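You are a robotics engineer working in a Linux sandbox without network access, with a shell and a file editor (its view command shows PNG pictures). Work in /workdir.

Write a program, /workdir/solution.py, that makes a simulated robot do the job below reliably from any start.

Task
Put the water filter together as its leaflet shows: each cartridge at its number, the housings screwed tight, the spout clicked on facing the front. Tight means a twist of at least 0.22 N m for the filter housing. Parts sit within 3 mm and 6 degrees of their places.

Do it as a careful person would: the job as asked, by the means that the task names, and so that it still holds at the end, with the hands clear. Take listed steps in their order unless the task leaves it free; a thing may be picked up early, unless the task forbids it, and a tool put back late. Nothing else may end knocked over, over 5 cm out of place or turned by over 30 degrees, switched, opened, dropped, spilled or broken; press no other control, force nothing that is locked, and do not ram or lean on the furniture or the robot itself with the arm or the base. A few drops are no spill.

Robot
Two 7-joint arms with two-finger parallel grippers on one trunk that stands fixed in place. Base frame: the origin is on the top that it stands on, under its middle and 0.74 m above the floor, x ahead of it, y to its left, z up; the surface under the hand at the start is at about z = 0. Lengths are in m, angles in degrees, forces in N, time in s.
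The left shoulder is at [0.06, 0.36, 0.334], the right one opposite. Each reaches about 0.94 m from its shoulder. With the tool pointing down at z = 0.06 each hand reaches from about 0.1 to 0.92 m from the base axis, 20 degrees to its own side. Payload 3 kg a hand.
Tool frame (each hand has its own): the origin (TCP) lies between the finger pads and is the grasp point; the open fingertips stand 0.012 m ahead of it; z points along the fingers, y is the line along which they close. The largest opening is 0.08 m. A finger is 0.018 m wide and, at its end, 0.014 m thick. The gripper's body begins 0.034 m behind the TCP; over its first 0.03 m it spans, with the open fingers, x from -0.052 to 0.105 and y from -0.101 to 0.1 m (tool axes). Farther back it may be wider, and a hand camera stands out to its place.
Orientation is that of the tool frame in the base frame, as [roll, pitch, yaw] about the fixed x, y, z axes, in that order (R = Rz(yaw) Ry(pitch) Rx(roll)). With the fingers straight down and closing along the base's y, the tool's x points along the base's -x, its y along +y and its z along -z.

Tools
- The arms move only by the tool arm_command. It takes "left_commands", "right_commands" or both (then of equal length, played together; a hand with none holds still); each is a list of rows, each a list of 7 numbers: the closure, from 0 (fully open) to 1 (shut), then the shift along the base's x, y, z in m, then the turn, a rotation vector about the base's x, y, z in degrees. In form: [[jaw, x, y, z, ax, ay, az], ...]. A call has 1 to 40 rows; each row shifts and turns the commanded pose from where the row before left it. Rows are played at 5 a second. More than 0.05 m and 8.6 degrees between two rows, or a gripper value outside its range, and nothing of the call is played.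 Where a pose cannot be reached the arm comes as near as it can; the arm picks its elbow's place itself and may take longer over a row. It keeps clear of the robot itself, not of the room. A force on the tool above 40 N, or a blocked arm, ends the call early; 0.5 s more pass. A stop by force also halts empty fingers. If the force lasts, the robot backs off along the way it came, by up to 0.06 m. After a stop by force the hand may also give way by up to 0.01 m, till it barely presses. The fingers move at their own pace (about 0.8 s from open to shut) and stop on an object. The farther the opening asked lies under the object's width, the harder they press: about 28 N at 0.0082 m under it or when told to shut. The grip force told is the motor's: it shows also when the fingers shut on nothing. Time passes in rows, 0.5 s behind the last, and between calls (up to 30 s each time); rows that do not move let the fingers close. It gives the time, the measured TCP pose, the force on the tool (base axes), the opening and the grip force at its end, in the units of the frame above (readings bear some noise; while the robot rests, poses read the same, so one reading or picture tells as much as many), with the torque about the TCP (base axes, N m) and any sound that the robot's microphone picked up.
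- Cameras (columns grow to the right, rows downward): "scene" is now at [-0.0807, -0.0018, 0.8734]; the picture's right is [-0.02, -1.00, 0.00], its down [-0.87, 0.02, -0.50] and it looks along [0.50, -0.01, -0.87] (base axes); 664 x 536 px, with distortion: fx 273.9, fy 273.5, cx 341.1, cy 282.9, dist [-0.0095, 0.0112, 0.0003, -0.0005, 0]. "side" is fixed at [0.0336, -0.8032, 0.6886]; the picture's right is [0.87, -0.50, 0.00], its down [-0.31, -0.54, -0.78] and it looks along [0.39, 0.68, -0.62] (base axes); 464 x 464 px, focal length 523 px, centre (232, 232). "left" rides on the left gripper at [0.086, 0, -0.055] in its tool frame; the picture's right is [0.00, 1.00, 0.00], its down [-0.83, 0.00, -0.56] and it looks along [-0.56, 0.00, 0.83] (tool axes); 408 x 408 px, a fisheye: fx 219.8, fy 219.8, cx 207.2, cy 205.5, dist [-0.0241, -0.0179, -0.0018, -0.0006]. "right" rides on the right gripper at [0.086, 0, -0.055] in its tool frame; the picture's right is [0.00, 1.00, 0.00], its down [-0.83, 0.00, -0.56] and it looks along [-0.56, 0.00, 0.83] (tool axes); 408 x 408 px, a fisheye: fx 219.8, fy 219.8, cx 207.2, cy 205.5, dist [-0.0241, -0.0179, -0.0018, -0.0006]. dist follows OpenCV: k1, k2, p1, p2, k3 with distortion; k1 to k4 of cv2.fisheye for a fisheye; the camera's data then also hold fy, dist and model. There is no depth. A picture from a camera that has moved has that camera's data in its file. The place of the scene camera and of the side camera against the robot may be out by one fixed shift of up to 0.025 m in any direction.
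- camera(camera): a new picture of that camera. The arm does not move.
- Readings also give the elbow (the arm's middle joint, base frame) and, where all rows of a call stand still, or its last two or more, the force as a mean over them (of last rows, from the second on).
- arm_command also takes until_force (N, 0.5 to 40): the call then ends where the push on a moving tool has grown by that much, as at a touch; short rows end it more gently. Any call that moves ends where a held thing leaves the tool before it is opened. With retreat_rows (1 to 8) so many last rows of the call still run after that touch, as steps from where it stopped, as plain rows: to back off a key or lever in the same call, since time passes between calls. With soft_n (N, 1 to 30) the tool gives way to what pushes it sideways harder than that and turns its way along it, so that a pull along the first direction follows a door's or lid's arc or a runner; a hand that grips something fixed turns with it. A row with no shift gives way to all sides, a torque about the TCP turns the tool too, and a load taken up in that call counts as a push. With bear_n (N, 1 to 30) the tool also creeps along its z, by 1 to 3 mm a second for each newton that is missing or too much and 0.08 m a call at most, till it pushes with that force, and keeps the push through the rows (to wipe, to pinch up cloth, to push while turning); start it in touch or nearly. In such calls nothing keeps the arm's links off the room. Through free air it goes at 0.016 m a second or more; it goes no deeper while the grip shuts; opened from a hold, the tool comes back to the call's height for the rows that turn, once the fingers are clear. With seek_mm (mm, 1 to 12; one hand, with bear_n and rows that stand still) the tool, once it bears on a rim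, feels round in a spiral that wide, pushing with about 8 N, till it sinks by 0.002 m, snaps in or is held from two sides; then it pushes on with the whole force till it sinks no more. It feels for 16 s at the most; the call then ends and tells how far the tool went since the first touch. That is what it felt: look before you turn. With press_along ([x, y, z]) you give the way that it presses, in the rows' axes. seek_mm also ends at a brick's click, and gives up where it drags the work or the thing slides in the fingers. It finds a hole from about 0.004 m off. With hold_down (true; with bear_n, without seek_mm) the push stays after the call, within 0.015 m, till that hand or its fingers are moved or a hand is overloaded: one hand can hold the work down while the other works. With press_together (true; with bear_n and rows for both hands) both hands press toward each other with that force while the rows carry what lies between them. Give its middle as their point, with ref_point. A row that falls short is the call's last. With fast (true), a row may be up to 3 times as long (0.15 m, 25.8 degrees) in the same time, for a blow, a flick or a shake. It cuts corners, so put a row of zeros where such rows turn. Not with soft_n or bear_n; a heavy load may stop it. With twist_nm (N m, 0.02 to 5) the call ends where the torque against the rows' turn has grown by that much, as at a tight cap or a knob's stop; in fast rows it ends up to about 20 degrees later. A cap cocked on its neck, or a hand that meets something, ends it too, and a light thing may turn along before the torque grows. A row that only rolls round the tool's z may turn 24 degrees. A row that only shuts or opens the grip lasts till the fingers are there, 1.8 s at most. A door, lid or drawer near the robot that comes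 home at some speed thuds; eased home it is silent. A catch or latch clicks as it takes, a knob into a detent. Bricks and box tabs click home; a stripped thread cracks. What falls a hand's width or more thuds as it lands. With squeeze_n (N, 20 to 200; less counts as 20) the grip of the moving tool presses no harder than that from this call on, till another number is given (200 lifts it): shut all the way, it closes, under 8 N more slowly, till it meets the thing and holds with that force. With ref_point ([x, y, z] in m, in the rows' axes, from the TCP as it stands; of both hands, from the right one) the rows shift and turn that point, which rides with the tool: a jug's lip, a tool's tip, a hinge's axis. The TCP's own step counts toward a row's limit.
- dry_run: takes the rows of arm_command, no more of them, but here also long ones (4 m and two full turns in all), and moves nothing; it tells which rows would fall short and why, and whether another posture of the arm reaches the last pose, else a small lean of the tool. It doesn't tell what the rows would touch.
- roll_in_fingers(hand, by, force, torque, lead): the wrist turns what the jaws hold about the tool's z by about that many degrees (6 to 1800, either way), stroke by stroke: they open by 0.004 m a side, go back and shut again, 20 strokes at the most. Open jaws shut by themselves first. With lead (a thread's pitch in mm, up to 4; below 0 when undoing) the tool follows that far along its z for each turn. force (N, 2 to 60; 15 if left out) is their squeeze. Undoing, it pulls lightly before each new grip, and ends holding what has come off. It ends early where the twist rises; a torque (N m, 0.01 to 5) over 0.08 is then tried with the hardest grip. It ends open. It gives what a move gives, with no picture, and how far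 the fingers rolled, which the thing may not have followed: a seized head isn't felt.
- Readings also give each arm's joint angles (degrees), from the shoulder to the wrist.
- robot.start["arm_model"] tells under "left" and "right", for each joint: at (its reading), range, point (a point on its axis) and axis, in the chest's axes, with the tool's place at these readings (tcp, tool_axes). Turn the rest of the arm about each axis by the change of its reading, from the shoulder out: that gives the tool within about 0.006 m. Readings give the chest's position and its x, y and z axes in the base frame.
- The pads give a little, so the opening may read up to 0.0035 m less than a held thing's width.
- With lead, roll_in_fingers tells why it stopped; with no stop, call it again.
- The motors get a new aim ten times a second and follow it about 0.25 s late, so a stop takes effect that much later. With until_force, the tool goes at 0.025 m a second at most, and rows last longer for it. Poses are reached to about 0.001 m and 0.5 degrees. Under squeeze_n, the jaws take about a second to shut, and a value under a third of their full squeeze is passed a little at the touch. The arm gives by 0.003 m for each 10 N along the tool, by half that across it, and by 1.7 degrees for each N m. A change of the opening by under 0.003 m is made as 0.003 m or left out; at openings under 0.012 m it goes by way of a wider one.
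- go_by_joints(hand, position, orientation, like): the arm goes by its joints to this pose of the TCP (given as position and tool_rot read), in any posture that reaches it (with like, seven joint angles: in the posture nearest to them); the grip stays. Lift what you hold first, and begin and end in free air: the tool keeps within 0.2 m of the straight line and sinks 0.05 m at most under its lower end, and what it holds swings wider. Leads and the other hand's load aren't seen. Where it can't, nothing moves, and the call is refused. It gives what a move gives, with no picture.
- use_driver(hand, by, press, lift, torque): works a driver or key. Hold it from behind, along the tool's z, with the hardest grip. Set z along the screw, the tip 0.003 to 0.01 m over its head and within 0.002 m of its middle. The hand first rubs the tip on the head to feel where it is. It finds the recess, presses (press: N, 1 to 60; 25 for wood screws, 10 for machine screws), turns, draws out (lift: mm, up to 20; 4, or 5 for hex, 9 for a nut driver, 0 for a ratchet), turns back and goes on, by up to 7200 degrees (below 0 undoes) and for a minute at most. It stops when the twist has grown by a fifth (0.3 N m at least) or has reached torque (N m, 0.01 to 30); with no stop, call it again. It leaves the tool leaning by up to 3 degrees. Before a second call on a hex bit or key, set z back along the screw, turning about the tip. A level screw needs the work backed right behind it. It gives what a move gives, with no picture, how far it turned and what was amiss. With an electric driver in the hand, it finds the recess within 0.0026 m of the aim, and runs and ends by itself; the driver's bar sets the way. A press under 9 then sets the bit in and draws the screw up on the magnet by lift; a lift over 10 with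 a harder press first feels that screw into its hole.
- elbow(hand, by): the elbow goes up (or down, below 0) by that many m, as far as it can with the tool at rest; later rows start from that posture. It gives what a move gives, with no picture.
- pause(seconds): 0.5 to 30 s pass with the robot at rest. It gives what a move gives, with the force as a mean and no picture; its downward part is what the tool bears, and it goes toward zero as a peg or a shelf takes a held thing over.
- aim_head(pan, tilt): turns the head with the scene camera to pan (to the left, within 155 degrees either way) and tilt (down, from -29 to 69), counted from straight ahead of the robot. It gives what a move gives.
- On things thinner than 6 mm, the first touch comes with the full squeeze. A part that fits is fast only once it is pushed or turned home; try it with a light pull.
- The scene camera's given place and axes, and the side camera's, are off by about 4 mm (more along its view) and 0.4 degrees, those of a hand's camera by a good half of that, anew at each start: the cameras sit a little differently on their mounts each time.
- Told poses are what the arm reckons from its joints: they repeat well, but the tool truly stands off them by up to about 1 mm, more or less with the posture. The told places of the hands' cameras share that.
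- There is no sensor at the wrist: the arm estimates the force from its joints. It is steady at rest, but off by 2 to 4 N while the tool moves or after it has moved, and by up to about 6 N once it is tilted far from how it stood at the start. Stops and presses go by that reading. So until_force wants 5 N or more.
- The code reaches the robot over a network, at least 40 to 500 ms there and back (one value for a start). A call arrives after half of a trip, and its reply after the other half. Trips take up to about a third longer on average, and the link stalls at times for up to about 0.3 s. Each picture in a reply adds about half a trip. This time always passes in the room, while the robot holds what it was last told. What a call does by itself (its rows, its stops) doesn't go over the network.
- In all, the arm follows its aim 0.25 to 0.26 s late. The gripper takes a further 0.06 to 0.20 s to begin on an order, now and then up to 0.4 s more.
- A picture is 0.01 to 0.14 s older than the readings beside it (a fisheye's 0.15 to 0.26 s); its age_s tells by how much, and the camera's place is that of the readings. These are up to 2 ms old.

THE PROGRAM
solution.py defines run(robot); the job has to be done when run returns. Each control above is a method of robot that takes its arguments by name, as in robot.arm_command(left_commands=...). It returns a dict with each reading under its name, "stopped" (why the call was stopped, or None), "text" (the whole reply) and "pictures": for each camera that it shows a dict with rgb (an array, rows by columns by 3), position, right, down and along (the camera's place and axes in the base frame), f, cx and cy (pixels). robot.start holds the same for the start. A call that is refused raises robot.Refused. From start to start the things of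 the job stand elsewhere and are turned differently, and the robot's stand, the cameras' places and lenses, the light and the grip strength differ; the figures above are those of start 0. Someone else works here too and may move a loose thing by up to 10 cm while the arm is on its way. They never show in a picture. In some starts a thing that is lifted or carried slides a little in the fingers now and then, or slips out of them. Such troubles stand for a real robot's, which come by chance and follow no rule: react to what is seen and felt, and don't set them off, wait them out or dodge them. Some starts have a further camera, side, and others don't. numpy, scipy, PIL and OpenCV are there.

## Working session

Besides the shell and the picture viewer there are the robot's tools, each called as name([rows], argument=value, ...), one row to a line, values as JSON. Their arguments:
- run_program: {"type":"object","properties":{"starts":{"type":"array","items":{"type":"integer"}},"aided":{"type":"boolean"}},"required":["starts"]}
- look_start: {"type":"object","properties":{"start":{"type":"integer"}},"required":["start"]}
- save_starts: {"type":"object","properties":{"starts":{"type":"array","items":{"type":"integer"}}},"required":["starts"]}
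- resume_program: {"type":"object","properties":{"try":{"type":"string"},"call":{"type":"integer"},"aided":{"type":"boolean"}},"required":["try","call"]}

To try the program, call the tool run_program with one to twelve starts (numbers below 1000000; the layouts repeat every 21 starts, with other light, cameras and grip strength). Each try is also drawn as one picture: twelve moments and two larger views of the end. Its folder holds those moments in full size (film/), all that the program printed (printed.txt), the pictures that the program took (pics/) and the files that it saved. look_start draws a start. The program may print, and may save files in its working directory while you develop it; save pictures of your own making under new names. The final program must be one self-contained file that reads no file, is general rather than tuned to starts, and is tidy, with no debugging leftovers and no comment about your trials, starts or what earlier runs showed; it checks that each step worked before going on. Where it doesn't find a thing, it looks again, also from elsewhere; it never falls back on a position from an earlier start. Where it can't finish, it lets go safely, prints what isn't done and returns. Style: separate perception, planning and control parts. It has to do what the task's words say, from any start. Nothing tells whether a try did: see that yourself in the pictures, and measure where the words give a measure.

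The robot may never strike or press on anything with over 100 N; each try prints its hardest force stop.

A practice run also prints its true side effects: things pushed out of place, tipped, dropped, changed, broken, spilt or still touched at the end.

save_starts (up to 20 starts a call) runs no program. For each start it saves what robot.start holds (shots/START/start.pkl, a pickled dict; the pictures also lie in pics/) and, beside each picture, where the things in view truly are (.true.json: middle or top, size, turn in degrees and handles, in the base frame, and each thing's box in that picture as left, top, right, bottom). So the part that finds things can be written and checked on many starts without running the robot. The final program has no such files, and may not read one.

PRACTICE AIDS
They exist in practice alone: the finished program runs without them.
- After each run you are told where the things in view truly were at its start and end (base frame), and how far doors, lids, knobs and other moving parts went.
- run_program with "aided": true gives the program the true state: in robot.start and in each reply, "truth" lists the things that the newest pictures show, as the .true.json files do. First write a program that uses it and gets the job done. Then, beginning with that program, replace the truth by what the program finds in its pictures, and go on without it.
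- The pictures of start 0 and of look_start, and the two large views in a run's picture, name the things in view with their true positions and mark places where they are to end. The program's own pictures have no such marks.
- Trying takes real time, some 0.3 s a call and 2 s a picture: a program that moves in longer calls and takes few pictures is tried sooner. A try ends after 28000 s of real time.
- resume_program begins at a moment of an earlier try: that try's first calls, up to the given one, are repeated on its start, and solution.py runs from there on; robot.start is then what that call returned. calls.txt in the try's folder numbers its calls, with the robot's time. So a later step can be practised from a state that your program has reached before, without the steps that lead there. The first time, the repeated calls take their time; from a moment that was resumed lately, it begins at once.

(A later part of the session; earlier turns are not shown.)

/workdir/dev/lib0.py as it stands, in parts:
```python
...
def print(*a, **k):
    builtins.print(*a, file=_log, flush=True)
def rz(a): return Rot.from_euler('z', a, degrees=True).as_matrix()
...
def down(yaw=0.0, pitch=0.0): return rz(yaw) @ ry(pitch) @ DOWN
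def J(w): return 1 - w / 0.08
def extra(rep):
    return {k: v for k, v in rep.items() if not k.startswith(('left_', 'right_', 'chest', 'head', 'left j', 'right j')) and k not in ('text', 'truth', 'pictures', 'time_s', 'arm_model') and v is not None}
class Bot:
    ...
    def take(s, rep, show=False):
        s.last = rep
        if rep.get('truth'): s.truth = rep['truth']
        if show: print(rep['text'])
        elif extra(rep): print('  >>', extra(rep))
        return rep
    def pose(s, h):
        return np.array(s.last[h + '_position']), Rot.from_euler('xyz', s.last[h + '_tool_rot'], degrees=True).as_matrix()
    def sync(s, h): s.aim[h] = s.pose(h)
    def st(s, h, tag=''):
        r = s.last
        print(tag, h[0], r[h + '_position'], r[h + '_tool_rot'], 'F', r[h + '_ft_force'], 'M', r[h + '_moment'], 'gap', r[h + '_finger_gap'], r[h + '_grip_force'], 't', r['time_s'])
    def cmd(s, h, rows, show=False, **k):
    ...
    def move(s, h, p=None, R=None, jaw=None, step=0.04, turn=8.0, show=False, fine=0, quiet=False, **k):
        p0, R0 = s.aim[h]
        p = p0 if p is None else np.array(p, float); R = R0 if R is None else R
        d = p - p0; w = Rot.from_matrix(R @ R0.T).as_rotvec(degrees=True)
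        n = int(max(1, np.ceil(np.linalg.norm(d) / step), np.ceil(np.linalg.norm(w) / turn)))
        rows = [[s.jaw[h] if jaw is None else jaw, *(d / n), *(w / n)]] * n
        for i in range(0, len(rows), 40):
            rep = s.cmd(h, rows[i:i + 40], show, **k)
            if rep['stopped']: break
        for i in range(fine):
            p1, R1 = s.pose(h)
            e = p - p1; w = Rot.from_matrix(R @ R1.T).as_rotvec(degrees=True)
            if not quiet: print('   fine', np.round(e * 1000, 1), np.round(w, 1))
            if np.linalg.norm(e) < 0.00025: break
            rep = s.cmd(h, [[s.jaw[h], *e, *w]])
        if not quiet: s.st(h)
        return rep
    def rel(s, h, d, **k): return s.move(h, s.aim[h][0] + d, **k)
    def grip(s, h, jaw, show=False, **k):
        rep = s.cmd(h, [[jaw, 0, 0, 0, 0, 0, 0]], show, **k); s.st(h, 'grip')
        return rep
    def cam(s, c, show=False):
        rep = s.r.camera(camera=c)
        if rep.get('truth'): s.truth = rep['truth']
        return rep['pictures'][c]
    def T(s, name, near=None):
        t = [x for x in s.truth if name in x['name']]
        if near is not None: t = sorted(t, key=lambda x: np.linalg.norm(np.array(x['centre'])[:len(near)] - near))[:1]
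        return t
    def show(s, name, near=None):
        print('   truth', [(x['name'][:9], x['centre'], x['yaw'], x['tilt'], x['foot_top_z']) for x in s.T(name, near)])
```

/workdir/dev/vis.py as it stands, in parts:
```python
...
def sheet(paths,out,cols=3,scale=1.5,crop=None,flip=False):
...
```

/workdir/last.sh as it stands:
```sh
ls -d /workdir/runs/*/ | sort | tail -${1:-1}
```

View /workdir/v/a.png

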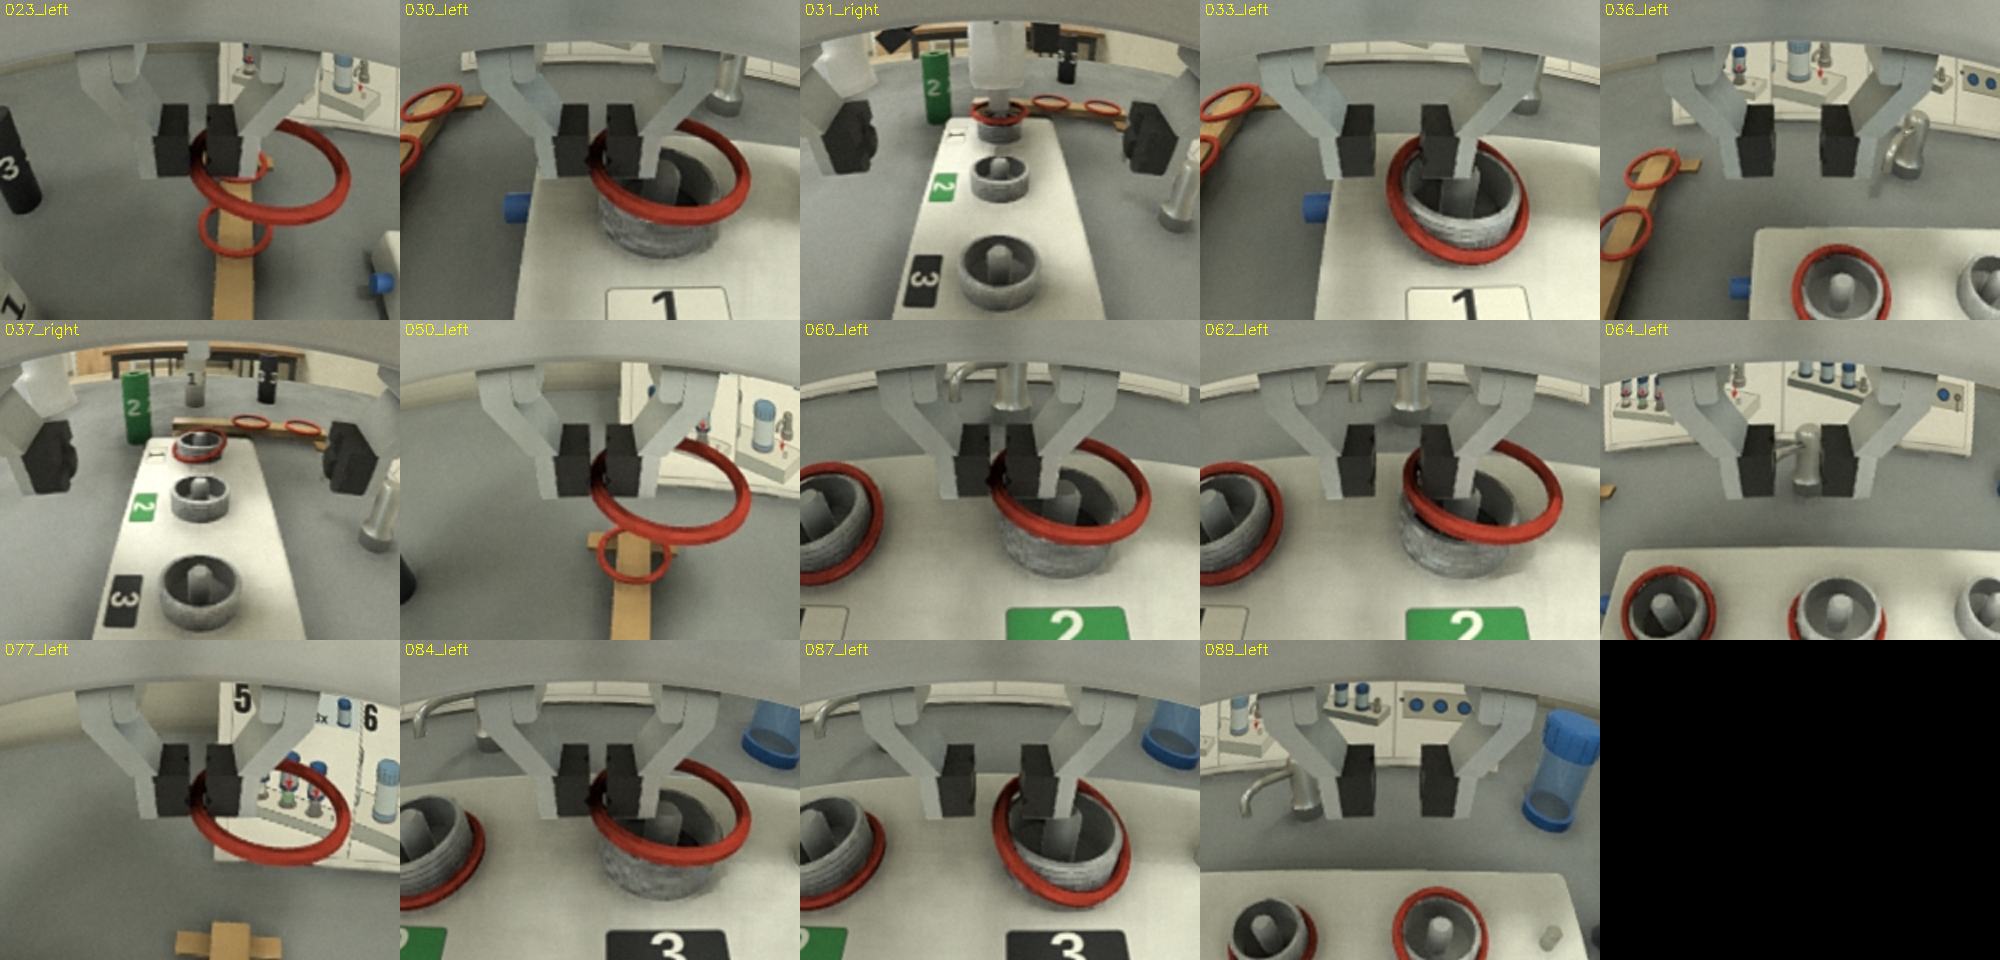

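```bash
cd /workdir; python3 - <<'E'
s=open('dev/lib0.py').read()
s=s.replace("if not k.startswith(('left_',","if not k.startswith(('stop', 'left_',")
s=s.replace("        elif extra(rep): print('  >>', extra(rep))","        elif extra(rep) or rep['stopped']: print('  >>', rep['stopped'] or '', extra(rep))")
s=s.replace("        p0, R0 = s.aim[h]\n        p = p0 if","        if np.linalg.norm(s.aim[h][0] - s.pose(h)[0]) > 0.0015 and np.linalg.norm(s.last[h + '_ft_force']) < 4: s.sync(h)\n        p0, R0 = s.aim[h]\n        p = p0 if")
s=s.replace("            if not quiet: print('   fine', np.round(e * 1000, 1), np.round(w, 1))\n","")
s=s.replace("if np.linalg.norm(e) < 0.00025: break","if np.linalg.norm(e) < 0.0005: break")
s=s.replace("rep = s.cmd(h, [[s.jaw[h], *e, *w]])","rep = s.cmd(h, [[s.jaw[h], *(e * 0.7), *(w * 0.5)]])")
open('dev/lib0.py','w').write(s)
E
cat > dev/e5.py <<'E'
def run(robot):
    b = Bot(robot); L = 'left'; R = 'right'
    NY = [0.0105, -0.0795, -0.1695]
    for y in (NY[2], NY[0]):
        b.move(L, [0.37, y, 0.12], down(0), jaw=J(0.043), quiet=True)
        b.move(L, [0.37, y, 0.078], fine=3, step=0.02)
        b.move(L, [0.37, y, 0.0545], step=0.002, until_force=8)
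        b.move(L, [0.37, y, 0.12], quiet=True); b.cam(L); b.show('ring', [0.37, y])
    for i, n in enumerate(('sediment', 'carbon', 'block')):
        x, y, _ = b.T(n)[0]['centre'] if b.T(n) else {'sediment': (0.362, 0.307, 0), 'carbon': (0.291, 0.143, 0), 'block': (0.492, 0.348, 0)}[n]
        print('---', n)
        b.move(L, [*b.pose(L)[0][:2], 0.25], jaw=J(0.06), quiet=True)
        b.move(L, [x, y, 0.25], quiet=True)
        b.move(L, [x, y, 0.13], quiet=True)
        b.move(L, [x, y, 0.082], step=0.02, fine=2)
        b.grip(L, 1.0, squeeze_n=30)
        b.move(L, [x, y, 0.25], quiet=True); b.cam(L); b.show(n)
        off = np.array(b.T(n)[0]['centre']) - b.pose(L)[0]; print(off)
        e = [0, 0.0015, 0.003][i]
        b.move(L, [0.37 - off[0] + e, NY[i] - off[1], 0.25], quiet=True)
        b.move(L, [0.37 - off[0] + e, NY[i] - off[1], 0.15], fine=3); b.cam(L); b.show(n)
        for k in range(8):
            if b.rel(L, [0, 0, -0.004], step=0.002, until_force=10)['stopped']: break
        b.cam(L); b.show(n)
        b.cmd(L, [[1, 0, 0, 0, 0, 0, 0]] * 5, bear_n=15, seek_mm=4); b.st(L)
        b.grip(L, J(0.06)); b.cam(L); b.show(n)
E
cat dev/lib0.py dev/e5.py > solution.py
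```

```text
(no output)
```

resume_program(try="runs/007_start0", call=75, aided=true)

```text
start 0: the program ran to its end; ended at 208 s after 87 calls; force stops 2, the hardest at 73 N; side effects: none; picture: runs/008_start0/film.png
truly, at the start (base frame, m): sealing ring middle [0.368, 0.168, 0.021], turned -93.0 degrees; sediment cartridge middle [0.362, 0.303, 0.048], turned -61.0 degrees; end cap middle [0.375, -0.506, 0.007], turned 13.0 degrees; sealing ring middle [0.44, 0.164, 0.021], turned -93.0 degrees; carbon cartridge middle [0.291, 0.143, 0.048], turned -48.0 degrees; end cap middle [0.478, -0.432, 0.007], turned 24.0 degrees; sealing ring middle [0.512, 0.159, 0.021], turned -93.0 degrees; block cartridge middle [0.492, 0.348, 0.048], turned 77.0 degrees; end cap middle [0.236, -0.396, 0.007], turned -145.0 degrees; filter housing middle [0.242, -0.228, 0.052], turned -92.0 degrees; filter housing middle [0.409, -0.342, 0.026], turned -133.0 degrees; filter housing middle [0.53, -0.291, 0.052], turned -93.0 degrees; filter spout middle [0.506, -0.053, 0.031], turned -126.0 degrees; filter leaflet middle [0.695, -0.046, 0.133], turned -92.0 degrees; seal rest middle [0.44, 0.164, 0.009], turned -93.0 degrees; water filter base middle [0.37, -0.093, 0.03], turned -90.0 degrees
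truly, at the end (base frame, m): sealing ring middle [0.369, 0.012, 0.049], turned -93.0 degrees; sediment cartridge middle [0.37, 0.012, 0.086], turned -63.0 degrees; end cap middle [0.375, -0.506, 0.007], turned 13.0 degrees; sealing ring middle [0.37, -0.078, 0.041], turned -77.0 degrees; carbon cartridge middle [0.37, -0.078, 0.086], turned -48.0 degrees; end cap middle [0.478, -0.432, 0.007], turned 24.0 degrees; sealing ring middle [0.369, -0.169, 0.05], turned -96.0 degrees; block cartridge middle [0.37, -0.169, 0.086], turned 72.0 degrees; end cap middle [0.236, -0.396, 0.007], turned -145.0 degrees; filter housing middle [0.242, -0.228, 0.052], turned -92.0 degrees; filter housing middle [0.409, -0.342, 0.026], turned -133.0 degrees; filter housing middle [0.53, -0.291, 0.052], turned -93.0 degrees; filter spout middle [0.506, -0.053, 0.031], turned -126.0 degrees; water filter base middle [0.37, -0.093, 0.03], turned -90.0 degrees; filter leaflet middle [0.695, -0.046, 0.133], turned -92.0 degrees; seal rest middle [0.438, 0.168, 0.009], turned -95.0 degrees
```

```bash
cd /workdir; R=$(sh last.sh); cut -c1-500 $R/log.txt; ls $R/pics/*.png | wc -l
```

```text
 l [0.3704, -0.1695, 0.0782] [179.8, 0.1, -179.9] F [-0.1, -0.7, 0.1] M [-0.07, 0.2, 0.18] gap 0.043 0.0 t 82.9
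  >> stopped in row 6 (left hand): the force on the tool changed by as much as was asked; the commanded pose now lies on the row's line, as far along as the tool got {}
 l [0.3702, -0.1695, 0.0716] [179.7, 0.2, 180.0] F [0.4, 0.1, 0.2] M [-0.06, 0.25, -0.09] gap 0.043 0.1 t 84.8
   truth [('sealing r', [0.368, -0.17, 0.052], -97.0, 17, [0.039, 0.065])]
 l [0.3706, 0.0107, 0.0783] [179.8, 0.0, 180.0] F [-0.7, -0.7, 0.3] M [0.11, 0.21, -0.21] gap 0.043 0.1 t 91.7
  >> stopped in row 7 (left hand): the force on the tool changed by as much as was asked; the commanded pose now lies on the row's line, as far along as the tool got {}
 l [0.3703, 0.0109, 0.0702] [179.7, 0.0, 180.0] F [0.7, -1.0, 0.5] M [0.03, 0.33, -0.12] gap 0.043 0.1 t 93.7
   truth [('sealing r', [0.369, 0.012, 0.049], -93.0, 18, [0.036, 0.062])]
--- sediment
 l [0.3621, 0.307, 0.082] [179.8, -0.1, -180.0] F [-0.8, -0.9, 1.0] M [0.03, 0.14, -0.12] gap 0.06 0.1 t 101.5
grip l [0.3626, 0.3069, 0.0819] [179.8, 0.0, -180.0] F [-1.2, -1.2, 0.5] M [0.0, 0.09, -0.11] gap 0.034 28.0 t 103.0
   truth [('sediment ', [0.361, 0.307, 0.216], -61.0, 0, [0.168, 0.263])]
[-0.0015 -0.0005 -0.0337]
 l [0.3714, 0.0109, 0.1494] [-179.8, 0.0, 180.0] F [-0.3, 0.0, -0.4] M [-0.15, 0.19, -0.02] gap 0.034 27.7 t 111.3
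   truth [('sediment ', [0.37, 0.01, 0.115], -61.0, 0, [0.068, 0.163])]
 l [0.3716, 0.011, 0.1454] [-179.8, 0.0, 180.0] F [1.6, 0.7, 0.0] M [-0.32, 0.44, 0.01] gap 0.034 28.2 t 112.8
 l [0.3717, 0.0113, 0.1418] [-179.8, 0.0, 180.0] F [0.6, -0.8, 0.3] M [-0.12, 0.37, -0.04] gap 0.034 27.8 t 114.1
 l [0.3713, 0.0113, 0.1382] [-179.8, 0.0, 180.0] F [-0.3, 0.3, -0.4] M [-0.1, 0.26, -0.01] gap 0.034 28.1 t 115.3
 l [0.3714, 0.0117, 0.1343] [179.9, -0.1, -180.0] F [-0.4, 2.9, 0.4] M [0.01, 0.3, 0.07] gap 0.034 27.7 t 116.6
 l [0.3714, 0.0115, 0.1306] [179.9, -0.1, -180.0] F [0.3, 2.6, 0.4] M [0.04, 0.45, 0.17] gap 0.034 28.2 t 117.9
 l [0.3715, 0.0118, 0.1262] [-179.9, -0.1, -180.0] F [0.2, 1.3, -0.2] M [-0.16, 0.28, 0.02] gap 0.034 28.3 t 119.2
 l [0.3713, 0.012, 0.1221] [-179.9, 0.0, -180.0] F [0.5, 0.7, 0.3] M [-0.07, 0.27, 0.02] gap 0.034 27.7 t 120.4
  >> stopped in row 3 (left hand): the force on the tool changed by as much as was asked; the commanded pose now lies on the row's line, as far along as the tool got {}
 l [0.3714, 0.0117, 0.1197] [-179.9, 0.0, -180.0] F [0.0, 1.4, 0.7] M [-0.25, 0.14, 0.08] gap 0.034 28.3 t 122.0
   truth [('sediment ', [0.37, 0.011, 0.086], -61.0, 0, [0.038, 0.133])]
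  >>  {'the left tool went since the first touch': [0.0004, 0.0023, -0.0013]}
 l [0.3718, 0.0138, 0.1184] [-179.1, -0.3, 177.4] F [-3.9, -2.4, 8.5] M [0.0, 0.6, -0.09] gap 0.034 27.6 t 139.2
grip l [0.3718, 0.0138, 0.1184] [-179.1, -0.3, 177.5] F [0.3, 0.1, 0.0] M [0.03, 0.31, -0.08] gap 0.06 0.0 t 141.3
   truth [('sediment ', [0.37, 0.012, 0.086], -63.0, 0, [0.038, 0.133])]
--- carbon
 l [0.2906, 0.1429, 0.0824] [-179.4, -0.1, 177.5] F [0.0, 0.2, 0.6] M [-0.16, 0.29, -0.12] gap 0.06 0.2 t 148.9
grip l [0.2914, 0.143, 0.0821] [-179.4, -0.1, 177.5] F [-0.6, -0.1, 1.1] M [-0.19, 0.41, -0.09] gap 0.033 27.9 t 150.7
   truth [('carbon ca', [0.291, 0.143, 0.214], -48.0, 0, [0.167, 0.262])]
[-0.0002  0.0006 -0.0347]
 l [0.3717, -0.0803, 0.1497] [-178.9, -0.1, 177.5] F [0.2, -0.1, -0.9] M [-0.15, 0.29, -0.09] gap 0.033 28.4 t 157.6
   truth [('carbon ca', [0.371, -0.081, 0.115], -48.0, 0, [0.068, 0.163])]
 l [0.3715, -0.0799, 0.1458] [-178.9, -0.1, 177.5] F [1.4, 0.6, 0.1] M [-0.02, 0.45, -0.12] gap 0.033 27.7 t 159.1
 l [0.3717, -0.0801, 0.1418] [-178.9, -0.1, 177.5] F [0.7, -0.9, -0.4] M [0.06, 0.32, -0.04] gap 0.033 27.8 t 160.4
 l [0.3715, -0.0793, 0.1389] [-179.2, -0.2, 177.5] F [-0.7, 2.7, 2.2] M [0.13, 0.38, 0.07] gap 0.033 27.9 t 161.7
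 l [0.3712, -0.0792, 0.1346] [-179.5, -0.2, 177.5] F [-1.7, 3.4, 0.7] M [0.21, 0.27, 0.11] gap 0.033 27.8 t 162.9
 l [0.371, -0.0789, 0.1309] [-179.5, -0.2, 177.5] F [-0.3, 4.3, 0.7] M [0.1, 0.38, 0.07] gap 0.033 28.1 t 164.2
 l [0.3714, -0.079, 0.1266] [-179.4, -0.4, 177.5] F [-1.3, 3.8, 1.2] M [0.14, 0.53, 0.04] gap 0.033 28.1 t 165.5
 l [0.3714, -0.0788, 0.1229] [-179.4, -0.4, 177.5] F [-2.1, 4.4, 1.8] M [0.17, 0.36, -0.07] gap 0.033 28.4 t 166.8
 l [0.3715, -0.0787, 0.12] [-179.4, -0.3, 177.4] F [-2.2, 4.1, 3.2] M [0.21, 0.39, 0.03] gap 0.033 28.1 t 168.1
   truth [('carbon ca', [0.371, -0.079, 0.086], -48.0, 1, [0.038, 0.134])]
  >> stopped in row 5 (left hand): it sank and bears again, or is held from two sides; the commanded pose is now the measured one {'the left tool went since the first touch': [-0.0014, 0.0046, 0.0004]}
 l [0.3697, -0.0742, 0.1204] [-177.3, 0.1, 176.6] F [-0.2, -0.2, -0.9] M [-0.09, -0.01, -0.07] gap 0.0328 28.1 t 174.0
grip l [0.3696, -0.0742, 0.1204] [-177.3, 0.1, 176.6] F [-0.5, 0.1, -0.4] M [-0.06, 0.02, -0.06] gap 0.0598 0.1 t 175.3
   truth [('carbon ca', [0.37, -0.078, 0.086], -48.0, 0, [0.038, 0.133])]
--- block
 l [0.4924, 0.3475, 0.0811] [-177.3, 0.1, 176.6] F [0.8, -0.4, 0.2] M [-0.18, 0.18, 0.02] gap 0.0598 0.1 t 184.3
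grip l [0.4925, 0.3476, 0.0815] [-177.3, 0.2, 176.6] F [1.0, -0.8, 1.0] M [-0.12, 0.16, -0.03] gap 0.033 28.8 t 185.7
   truth [('block car', [0.49, 0.346, 0.217], 73.0, 3, [0.169, 0.265])]
[-0.0015 -0.0022 -0.0331]
 l [0.3747, -0.1675, 0.1501] [-177.3, 0.2, 176.6] F [-0.5, -0.3, -0.3] M [-0.15, 0.26, -0.12] gap 0.033 27.7 t 194.9
   truth [('block car', [0.373, -0.169, 0.117], 73.0, 3, [0.069, 0.165])]
 l [0.3748, -0.1675, 0.1459] [-177.3, 0.2, 176.6] F [-0.1, -0.5, 0.2] M [-0.08, 0.21, -0.03] gap 0.033 27.8 t 196.6
 l [0.3748, -0.1676, 0.142] [-177.3, 0.2, 176.6] F [-0.1, -0.5, -0.8] M [-0.22, 0.25, 0.06] gap 0.033 28.2 t 197.9
 l [0.3752, -0.1679, 0.141] [-177.4, 0.1, 176.6] F [-0.5, 0.7, 3.8] M [-0.19, 0.33, 0.03] gap 0.033 28.3 t 199.1
  >> stopped in row 4 (left hand): the force on the tool changed by as much as was asked; the commanded pose now lies on the row's line, as far along as the tool got {}
 l [0.375, -0.1677, 0.1409] [-177.3, 0.2, 176.6] F [-0.2, -0.3, -0.2] M [-0.28, 0.04, -0.02] gap 0.033 28.5 t 200.7
   truth [('block car', [0.373, -0.169, 0.108], 73.0, 3, [0.059, 0.156])]
  >> stopped in row 5 (left hand): it sank and bears again, or is held from two sides; the commanded pose is now the measured one {'the left tool went since the first touch': [-0.0027, 0.0001, -0.0221]}
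 l [0.3723, -0.1678, 0.1188] [-179.4, 1.1, 176.4] F [0.1, 1.8, 2.3] M [-0.08, 0.28, -0.18] gap 0.0328 27.8 t 206.5
grip l [0.3723, -0.1678, 0.1188] [-179.4, 1.1, 176.4] F [0.5, -0.2, 1.1] M [-0.17, 0.25, -0.15] gap 0.0598 0.1 t 207.6
   truth [('block car', [0.37, -0.169, 0.086], 72.0, 0, [0.038, 0.133])]
15
```

```bash
cd /workdir; cat > dev/e6.py <<'E'
def run(robot):
    b = Bot(robot); L = 'left'; R = 'right'
    NY = [0.0115, -0.0785, -0.1685]
    for y, w in ((NY[2], 0.044), (NY[0], 0.047)):
        b.move(L, [0.37, y, 0.12], down(0), jaw=J(w), quiet=True)
        b.move(L, [0.37, y, 0.076], fine=3, step=0.02); b.cam(L); b.show('ring', [0.37, y])
        for k in range(10):
            rep = b.rel(L, [0, 0, -0.002], step=0.001)
            if rep['stopped'] or rep['left_ft_force'][2] > 25 or b.pose(L)[0][2] < 0.056: break
        b.cam(L); b.show('ring', [0.37, y])
        b.move(L, [0.37, y, 0.11], quiet=True); b.cam(L); b.show('ring', [0.37, y])
E
cat dev/lib0.py dev/e6.py > solution.py
```

```text
(no output)
```

resume_program(try="runs/007_start0", call=75, aided=true)

```text
start 0: the program ran to its end; ended at 115 s after 33 calls; force stops 0; side effects: none; picture: runs/009_start0/film.png
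truly, at the start (base frame, m): sealing ring middle [0.368, 0.168, 0.021], turned -93.0 degrees; sediment cartridge middle [0.362, 0.303, 0.048], turned -61.0 degrees; end cap middle [0.375, -0.506, 0.007], turned 13.0 degrees; sealing ring middle [0.44, 0.164, 0.021], turned -93.0 degrees; carbon cartridge middle [0.291, 0.143, 0.048], turned -48.0 degrees; end cap middle [0.478, -0.432, 0.007], turned 24.0 degrees; sealing ring middle [0.512, 0.159, 0.021], turned -93.0 degrees; block cartridge middle [0.492, 0.348, 0.048], turned 77.0 degrees; end cap middle [0.236, -0.396, 0.007], turned -145.0 degrees; filter housing middle [0.242, -0.228, 0.052], turned -92.0 degrees; filter housing middle [0.409, -0.342, 0.026], turned -133.0 degrees; filter housing middle [0.53, -0.291, 0.052], turned -93.0 degrees; filter spout middle [0.506, -0.053, 0.031], turned -126.0 degrees; filter leaflet middle [0.695, -0.046, 0.133], turned -92.0 degrees; seal rest middle [0.44, 0.164, 0.009], turned -93.0 degrees; water filter base middle [0.37, -0.093, 0.03], turned -90.0 degrees
truly, at the end (base frame, m): sealing ring middle [0.369, 0.012, 0.049], turned -93.0 degrees; sediment cartridge middle [0.362, 0.307, 0.048], turned -61.0 degrees; end cap middle [0.375, -0.506, 0.007], turned 13.0 degrees; sealing ring middle [0.37, -0.078, 0.041], turned -77.0 degrees; carbon cartridge middle [0.291, 0.143, 0.048], turned -48.0 degrees; end cap middle [0.478, -0.432, 0.007], turned 24.0 degrees; sealing ring middle [0.369, -0.17, 0.051], turned -96.0 degrees; block cartridge middle [0.492, 0.348, 0.048], turned 77.0 degrees; end cap middle [0.236, -0.396, 0.007], turned -145.0 degrees; filter housing middle [0.242, -0.228, 0.052], turned -92.0 degrees; filter housing middle [0.409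, -0.342, 0.026], turned -133.0 degrees; filter housing middle [0.53, -0.291, 0.052], turned -93.0 degrees; filter spout middle [0.506, -0.053, 0.031], turned -126.0 degrees; water filter base middle [0.37, -0.093, 0.03], turned -90.0 degrees; seal rest middle [0.438, 0.168, 0.009], turned -95.0 degrees; filter leaflet middle [0.695, -0.046, 0.133], turned -92.0 degrees
```

```bash
cd /workdir; R=$(sh last.sh); cut -c1-500 $R/log.txt; cd dev; python3 -c "
from vis import *
import glob
f=sorted(glob.glob('$R/pics/*.png'))[-6:]
sheet(f,'../v/a.png',3,3,crop=(110,190,310,330),flip=True)
"
```

```text
 l [0.3702, -0.1681, 0.0759] [179.8, 0.1, -179.9] F [-0.1, -0.9, 0.1] M [-0.01, 0.18, 0.17] gap 0.044 0.0 t 82.9
   truth [('sealing r', [0.369, -0.17, 0.051], -97.0, 23, [0.034, 0.067])]
 l [0.3702, -0.1683, 0.0737] [179.8, 0.2, -179.9] F [0.0, -0.6, 0.7] M [0.06, 0.23, 0.07] gap 0.044 0.0 t 84.4
 l [0.3704, -0.1676, 0.0721] [179.6, 0.2, 180.0] F [0.9, 2.0, 3.2] M [-0.15, 0.19, -0.06] gap 0.0444 1.5 t 85.6
 l [0.3704, -0.168, 0.0717] [179.5, 0.2, -179.9] F [-0.1, 4.7, 6.3] M [-0.02, 0.17, -0.01] gap 0.0449 2.1 t 86.9
 l [0.3705, -0.1685, 0.0712] [179.5, 0.3, 180.0] F [1.6, 3.0, 8.4] M [0.11, 0.11, -0.07] gap 0.0447 2.1 t 88.2
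 l [0.3703, -0.1688, 0.0711] [179.4, 0.4, 180.0] F [1.0, 2.8, 11.7] M [0.2, 0.11, -0.04] gap 0.0449 2.0 t 89.4
 l [0.3703, -0.1691, 0.0706] [179.2, 0.3, -179.9] F [-1.5, 4.8, 16.7] M [0.29, 0.13, 0.04] gap 0.0449 2.5 t 90.7
 l [0.3702, -0.1693, 0.0706] [179.3, 0.4, 180.0] F [0.1, 3.3, 19.8] M [0.34, 0.15, -0.03] gap 0.0449 2.7 t 92.0
 l [0.3703, -0.1695, 0.0706] [179.2, 0.4, -179.9] F [-3.1, 6.0, 25.1] M [0.42, 0.18, 0.04] gap 0.0449 2.2 t 93.2
   truth [('sealing r', [0.368, -0.171, 0.056], -99.0, 2, [0.053, 0.06])]
   truth [('sealing r', [0.369, -0.17, 0.051], -96.0, 24, [0.034, 0.068])]
 l [0.3701, 0.0117, 0.0751] [-179.9, -0.2, 179.9] F [0.2, 0.1, -0.1] M [-0.21, 0.28, -0.11] gap 0.0469 0.1 t 100.3
   truth [('sealing r', [0.369, 0.011, 0.049], -92.0, 19, [0.035, 0.064])]
 l [0.3702, 0.0102, 0.0753] [-179.9, -0.2, 179.9] F [0.7, 0.5, 0.5] M [-0.22, 0.35, -0.08] gap 0.0469 0.2 t 101.5
 l [0.37, 0.0102, 0.0728] [-179.9, -0.2, 179.9] F [-0.2, -0.1, 0.9] M [-0.08, 0.26, -0.15] gap 0.0469 0.0 t 102.8
 l [0.3703, 0.0104, 0.0715] [-179.9, -0.1, 179.9] F [0.0, 1.1, 0.7] M [-0.22, 0.3, -0.14] gap 0.0469 0.6 t 104.1
 l [0.3706, 0.0104, 0.0705] [180.0, -0.1, 179.9] F [-0.3, 1.8, 4.2] M [-0.11, 0.35, -0.12] gap 0.0473 0.5 t 105.4
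 l [0.3708, 0.0108, 0.0683] [179.7, 0.1, 179.9] F [-0.4, 3.4, 5.6] M [0.01, 0.21, -0.17] gap 0.0476 1.7 t 106.7
 l [0.3709, 0.0119, 0.0667] [179.7, 0.1, -180.0] F [0.3, 4.0, 6.2] M [-0.11, 0.23, -0.02] gap 0.0483 3.0 t 107.9
 l [0.371, 0.012, 0.0658] [179.6, 0.1, -179.9] F [0.1, 7.7, 11.4] M [-0.02, 0.21, 0.03] gap 0.0485 3.9 t 109.2
 l [0.3712, 0.0121, 0.0656] [179.6, 0.2, -179.9] F [-1.3, 8.8, 15.2] M [-0.04, 0.19, 0.03] gap 0.0485 4.1 t 110.5
 l [0.3715, 0.0122, 0.0652] [179.5, 0.2, -179.8] F [-2.8, 10.1, 21.1] M [0.05, 0.25, 0.11] gap 0.0486 4.8 t 111.7
 l [0.3716, 0.0122, 0.065] [179.6, 0.3, -179.7] F [-1.6, 11.9, 25.7] M [0.02, 0.2, 0.16] gap 0.0486 4.3 t 113.0
   truth [('sealing r', [0.369, 0.012, 0.049], -93.0, 16, [0.038, 0.06])]
   truth [('sealing r', [0.369, 0.012, 0.049], -93.0, 16, [0.038, 0.06])]
```

View /workdir/v/a.png

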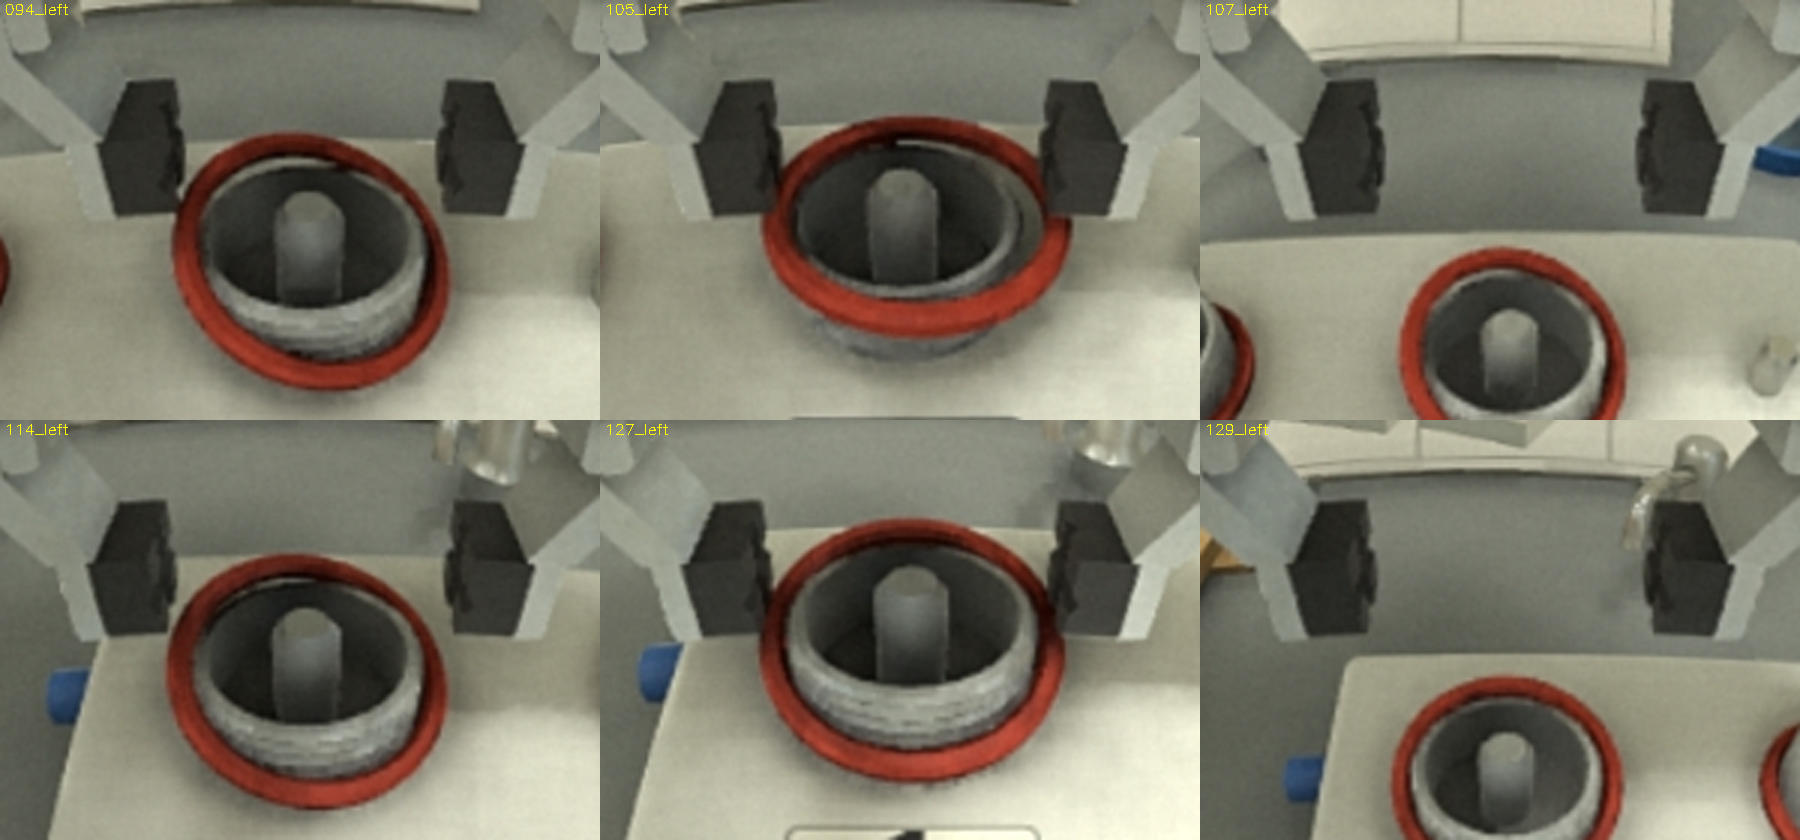

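```bash
cd /workdir; tail -2 runs/008_start0/calls.txt; cat > dev/e7.py <<'E'
def run(robot):
    b = Bot(robot); L = 'left'; R = 'right'
    NY = [0.0115, -0.0785, -0.1685]
    b.move(L, [0.37, -0.168, 0.25], down(0), quiet=True)
    b.move(L, [0.37, 0.25, 0.25], quiet=True)
    b.move(L, [0.37, 0.12, 0.20], down(-90, -35), jaw=0, quiet=True)
    b.move(R, [0.37, -0.4, 0.25], down(0), jaw=J(0.06), quiet=True)
    for i, (x, y, yaw) in ((1, (0.375, -0.506, 0)), (2, (0.236, -0.396, 70))):
        b.move(R, [x, y, 0.25], down(yaw), quiet=True)
        b.move(R, [x, y, 0.04], quiet=True); b.cam(R)
        b.move(R, [x, y, 0.0145], step=0.005, fine=2)
        b.grip(R, 1.0, squeeze_n=25)
        b.move(R, [x, y, 0.25], quiet=True); b.cam(R); b.show('cap', [x, y])
        off = np.array(b.T('cap', [x, y])[0]['centre']) - b.pose(R)[0]; off = rz(-yaw) @ off; print(off)
        e = [0, 0.0, 0.002][i]
        b.move(R, [0.37 - off[0] + e, NY[i] - off[1], 0.25], down(0), quiet=True); b.cam(L)
        b.move(R, [0.37 - off[0] + e, NY[i] - off[1], 0.153], fine=3); b.cam(R); b.show('cap', [0.37, NY[i]])
        for k in range(12):
            rep = b.rel(R, [0, 0, -0.003], step=0.0015)
            if rep['stopped'] or rep['right_ft_force'][2] > 22: break
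        b.cam(R); b.show('cap', [0.37, NY[i]])
        b.grip(R, J(0.06)); b.rel(R, [0, 0, 0.1], quiet=True); b.cam(L); b.show('cap', [0.37, NY[i]]); b.show('carbon')
    x, y = 0.53, -0.291
    b.move(R, [x, y, 0.25], jaw=0, quiet=True)
    b.move(R, [x, y, 0.14], quiet=True); b.cam(R)
    b.move(R, [x, y, 0.09], step=0.02, fine=2)
    b.grip(R, 1.0, squeeze_n=200)
    b.move(R, [x, y, 0.29], quiet=True); b.cam(R); b.show('housing', [x, y])
    off = np.array(b.T('housing', [x, y])[0]['centre']) - b.pose(R)[0]; print(off)
    b.move(R, [0.37 - off[0], NY[1] - off[1], 0.29], quiet=True); b.cam(L)
    b.move(R, [0.37 - off[0], NY[1] - off[1], 0.235], fine=3); b.cam(R); b.cam(L); b.show('housing', [0.37, NY[1]])
    for k in range(12):
        rep = b.rel(R, [0, 0, -0.01], step=0.002, until_force=8)
        if rep['stopped']: break
    b.cam(R); b.cam(L); b.show('housing', [0.37, NY[1]])
E
cat dev/lib0.py dev/e7.py > solution.py
```

```text
161 207.6 s arm_command
162 207.8 s camera
```

resume_program(try="runs/008_start0", call=162, aided=true)

```text
start 0: the program crashed; ended at 257 s after 38 calls; force stops 0; side effects: none; picture: runs/010_start0/film.png
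truly, at the start (base frame, m): sealing ring middle [0.368, 0.168, 0.021], turned -93.0 degrees; sediment cartridge middle [0.362, 0.303, 0.048], turned -61.0 degrees; end cap middle [0.375, -0.506, 0.007], turned 13.0 degrees; sealing ring middle [0.44, 0.164, 0.021], turned -93.0 degrees; carbon cartridge middle [0.291, 0.143, 0.048], turned -48.0 degrees; end cap middle [0.478, -0.432, 0.007], turned 24.0 degrees; sealing ring middle [0.512, 0.159, 0.021], turned -93.0 degrees; block cartridge middle [0.492, 0.348, 0.048], turned 77.0 degrees; end cap middle [0.236, -0.396, 0.007], turned -145.0 degrees; filter housing middle [0.242, -0.228, 0.052], turned -92.0 degrees; filter housing middle [0.409, -0.342, 0.026], turned -133.0 degrees; filter housing middle [0.53, -0.291, 0.052], turned -93.0 degrees; filter spout middle [0.506, -0.053, 0.031], turned -126.0 degrees; filter leaflet middle [0.695, -0.046, 0.133], turned -92.0 degrees; seal rest middle [0.44, 0.164, 0.009], turned -93.0 degrees; water filter base middle [0.37, -0.093, 0.03], turned -90.0 degrees
truly, at the end (base frame, m): sealing ring middle [0.369, 0.012, 0.049], turned -93.0 degrees; sediment cartridge middle [0.37, 0.012, 0.086], turned -63.0 degrees; end cap middle [0.37, -0.078, 0.132], turned 13.0 degrees; sealing ring middle [0.37, -0.078, 0.041], turned -77.0 degrees; carbon cartridge middle [0.37, -0.078, 0.086], turned -48.0 degrees; end cap middle [0.478, -0.432, 0.007], turned 24.0 degrees; sealing ring middle [0.369, -0.169, 0.05], turned -96.0 degrees; block cartridge middle [0.37, -0.169, 0.086], turned 72.0 degrees; end cap middle [0.236, -0.396, 0.007], turned -145.0 degrees; filter housing middle [0.242, -0.228, 0.052], turned -92.0 degrees; filter housing middle [0.409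, -0.342, 0.026], turned -133.0 degrees; filter housing middle [0.53, -0.291, 0.052], turned -93.0 degrees; filter spout middle [0.506, -0.053, 0.031], turned -126.0 degrees; seal rest middle [0.438, 0.168, 0.009], turned -95.0 degrees; water filter base middle [0.37, -0.093, 0.03], turned -90.0 degrees; filter leaflet middle [0.695, -0.046, 0.133], turned -92.0 degrees
Traceback (most recent call last):
  File "solution.py", line 81, in run
    b.move(R, [x, y, 0.0145], step=0.005, fine=2)
    ~~~~~~^^^^^^^^^^^^^^^^^^^^^^^^^^^^^^^^^^^^^^^
  File "solution.py", line 54, in move
    rep = s.cmd(h, [[s.jaw[h], *(e * 0.7), *(w * 0.5)]])
  File "solution.py", line 34, in cmd
    rep = s.take(s.r.arm_command(**{h + '_commands': rows}, **k), show)
                 ~~~~~~~~~~~~~~~^^^^^^^^^^^^^^^^^^^^^^^^^^^^^^^^
Refused: row 1 steps farther than a row can; nothing moved
```

```bash
cd /workdir; R=$(sh last.sh); cut -c1-500 $R/log.txt; tail -1 $R/calls.txt; cd dev; python3 -c "
from vis import *
import glob
f=sorted(glob.glob('$R/pics/*.png'))[-19:]
sheet(f,'../v/a.png',7,1.1,crop=(80,100,330,400),flip=True)
"
```

```text
 r [0.375, -0.5064, 0.0147] [179.9, 0.0, -179.7] F [-1.3, -0.4, 1.1] M [0.04, -0.16, -0.1] gap 0.06 0.1 t 225.4
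grip r [0.375, -0.5064, 0.0147] [179.9, 0.0, -179.7] F [-1.4, -0.4, 1.0] M [0.05, -0.15, -0.1] gap 0.0388 25.2 t 227.1
   truth [('end cap', [0.375, -0.505, 0.243], 13.0, 0, [0.236, 0.25])]
[ 7.0e-04 -1.0e-04 -6.9e-03]
 r [0.3696, -0.0785, 0.1532] [-180.0, 0.0, -179.9] F [-1.4, 0.2, -0.7] M [0.08, 0.0, 0.02] gap 0.0388 24.1 t 236.2
   truth [('end cap', [0.37, -0.078, 0.146], 13.0, 0, [0.139, 0.153])]
 r [0.3691, -0.0787, 0.15] [-180.0, 0.0, -179.9] F [-2.4, 0.1, 0.9] M [-0.01, -0.1, 0.03] gap 0.0388 25.1 t 237.7
 r [0.369, -0.0786, 0.1477] [-180.0, 0.0, -179.9] F [-1.7, -0.4, 1.3] M [0.06, -0.08, 0.0] gap 0.0388 24.8 t 239.2
 r [0.369, -0.0785, 0.1444] [-180.0, 0.0, -179.9] F [-1.2, -0.7, 1.3] M [0.05, -0.03, 0.01] gap 0.0388 24.6 t 240.4
 r [0.3689, -0.0784, 0.1415] [-180.0, 0.0, 180.0] F [-0.5, 0.6, 1.8] M [-0.07, 0.13, 0.0] gap 0.0388 24.1 t 241.7
 r [0.3691, -0.0782, 0.1406] [-179.9, -0.1, -179.9] F [-2.4, -0.7, 7.6] M [-0.11, 0.07, 0.05] gap 0.0388 24.9 t 242.9
 r [0.3697, -0.0777, 0.1404] [179.9, 0.2, -179.9] F [-2.6, -1.8, 15.2] M [0.1, 0.06, 0.03] gap 0.0388 24.6 t 244.2
 r [0.3703, -0.0775, 0.1397] [180.0, 0.2, -179.9] F [-3.9, -1.6, 20.5] M [-0.14, 0.12, 0.0] gap 0.0388 24.9 t 245.4
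 r [0.3705, -0.0773, 0.1394] [-179.8, 0.3, -179.9] F [-5.0, -4.1, 29.1] M [-0.3, 0.12, -0.08] gap 0.0388 24.5 t 246.7
   truth [('end cap', [0.371, -0.077, 0.132], 12.0, 1, [0.125, 0.14])]
grip r [0.3707, -0.0773, 0.1395] [-179.8, 0.2, -179.9] F [0.3, 1.2, 0.0] M [-0.1, 0.09, 0.01] gap 0.0597 0.0 t 249.3
   truth [('end cap', [0.37, -0.078, 0.132], 13.0, 0, [0.125, 0.139])]
   truth [('carbon ca', [0.37, -0.078, 0.086], -48.0, 0, [0.038, 0.133])]
  >>  {'right hand out of reach, approached as far as the arm can': "row 7 (row 7: the arm would meet the robot's body; short by 0.031 m and 6.0 degrees)"}
  >>  {'right hand out of reach, approached as far as the arm can': 'row 1 (row 1: joint 2, 4 at its end (1 is at the shoulder); short by 0.038 m and 0.0 degrees)'}
  >>  {'right hand out of reach, approached as far as the arm can': "row 1 (row 1: the arm would meet the robot's body; short by 0.005 m and 0.0 degrees)"}
  >>  {'right hand out of reach, approached as far as the arm can': "row 1 (row 1: the arm would meet the robot's body; short by 0.005 m and 0.0 degrees)"}
199 256.4 s arm_command
```

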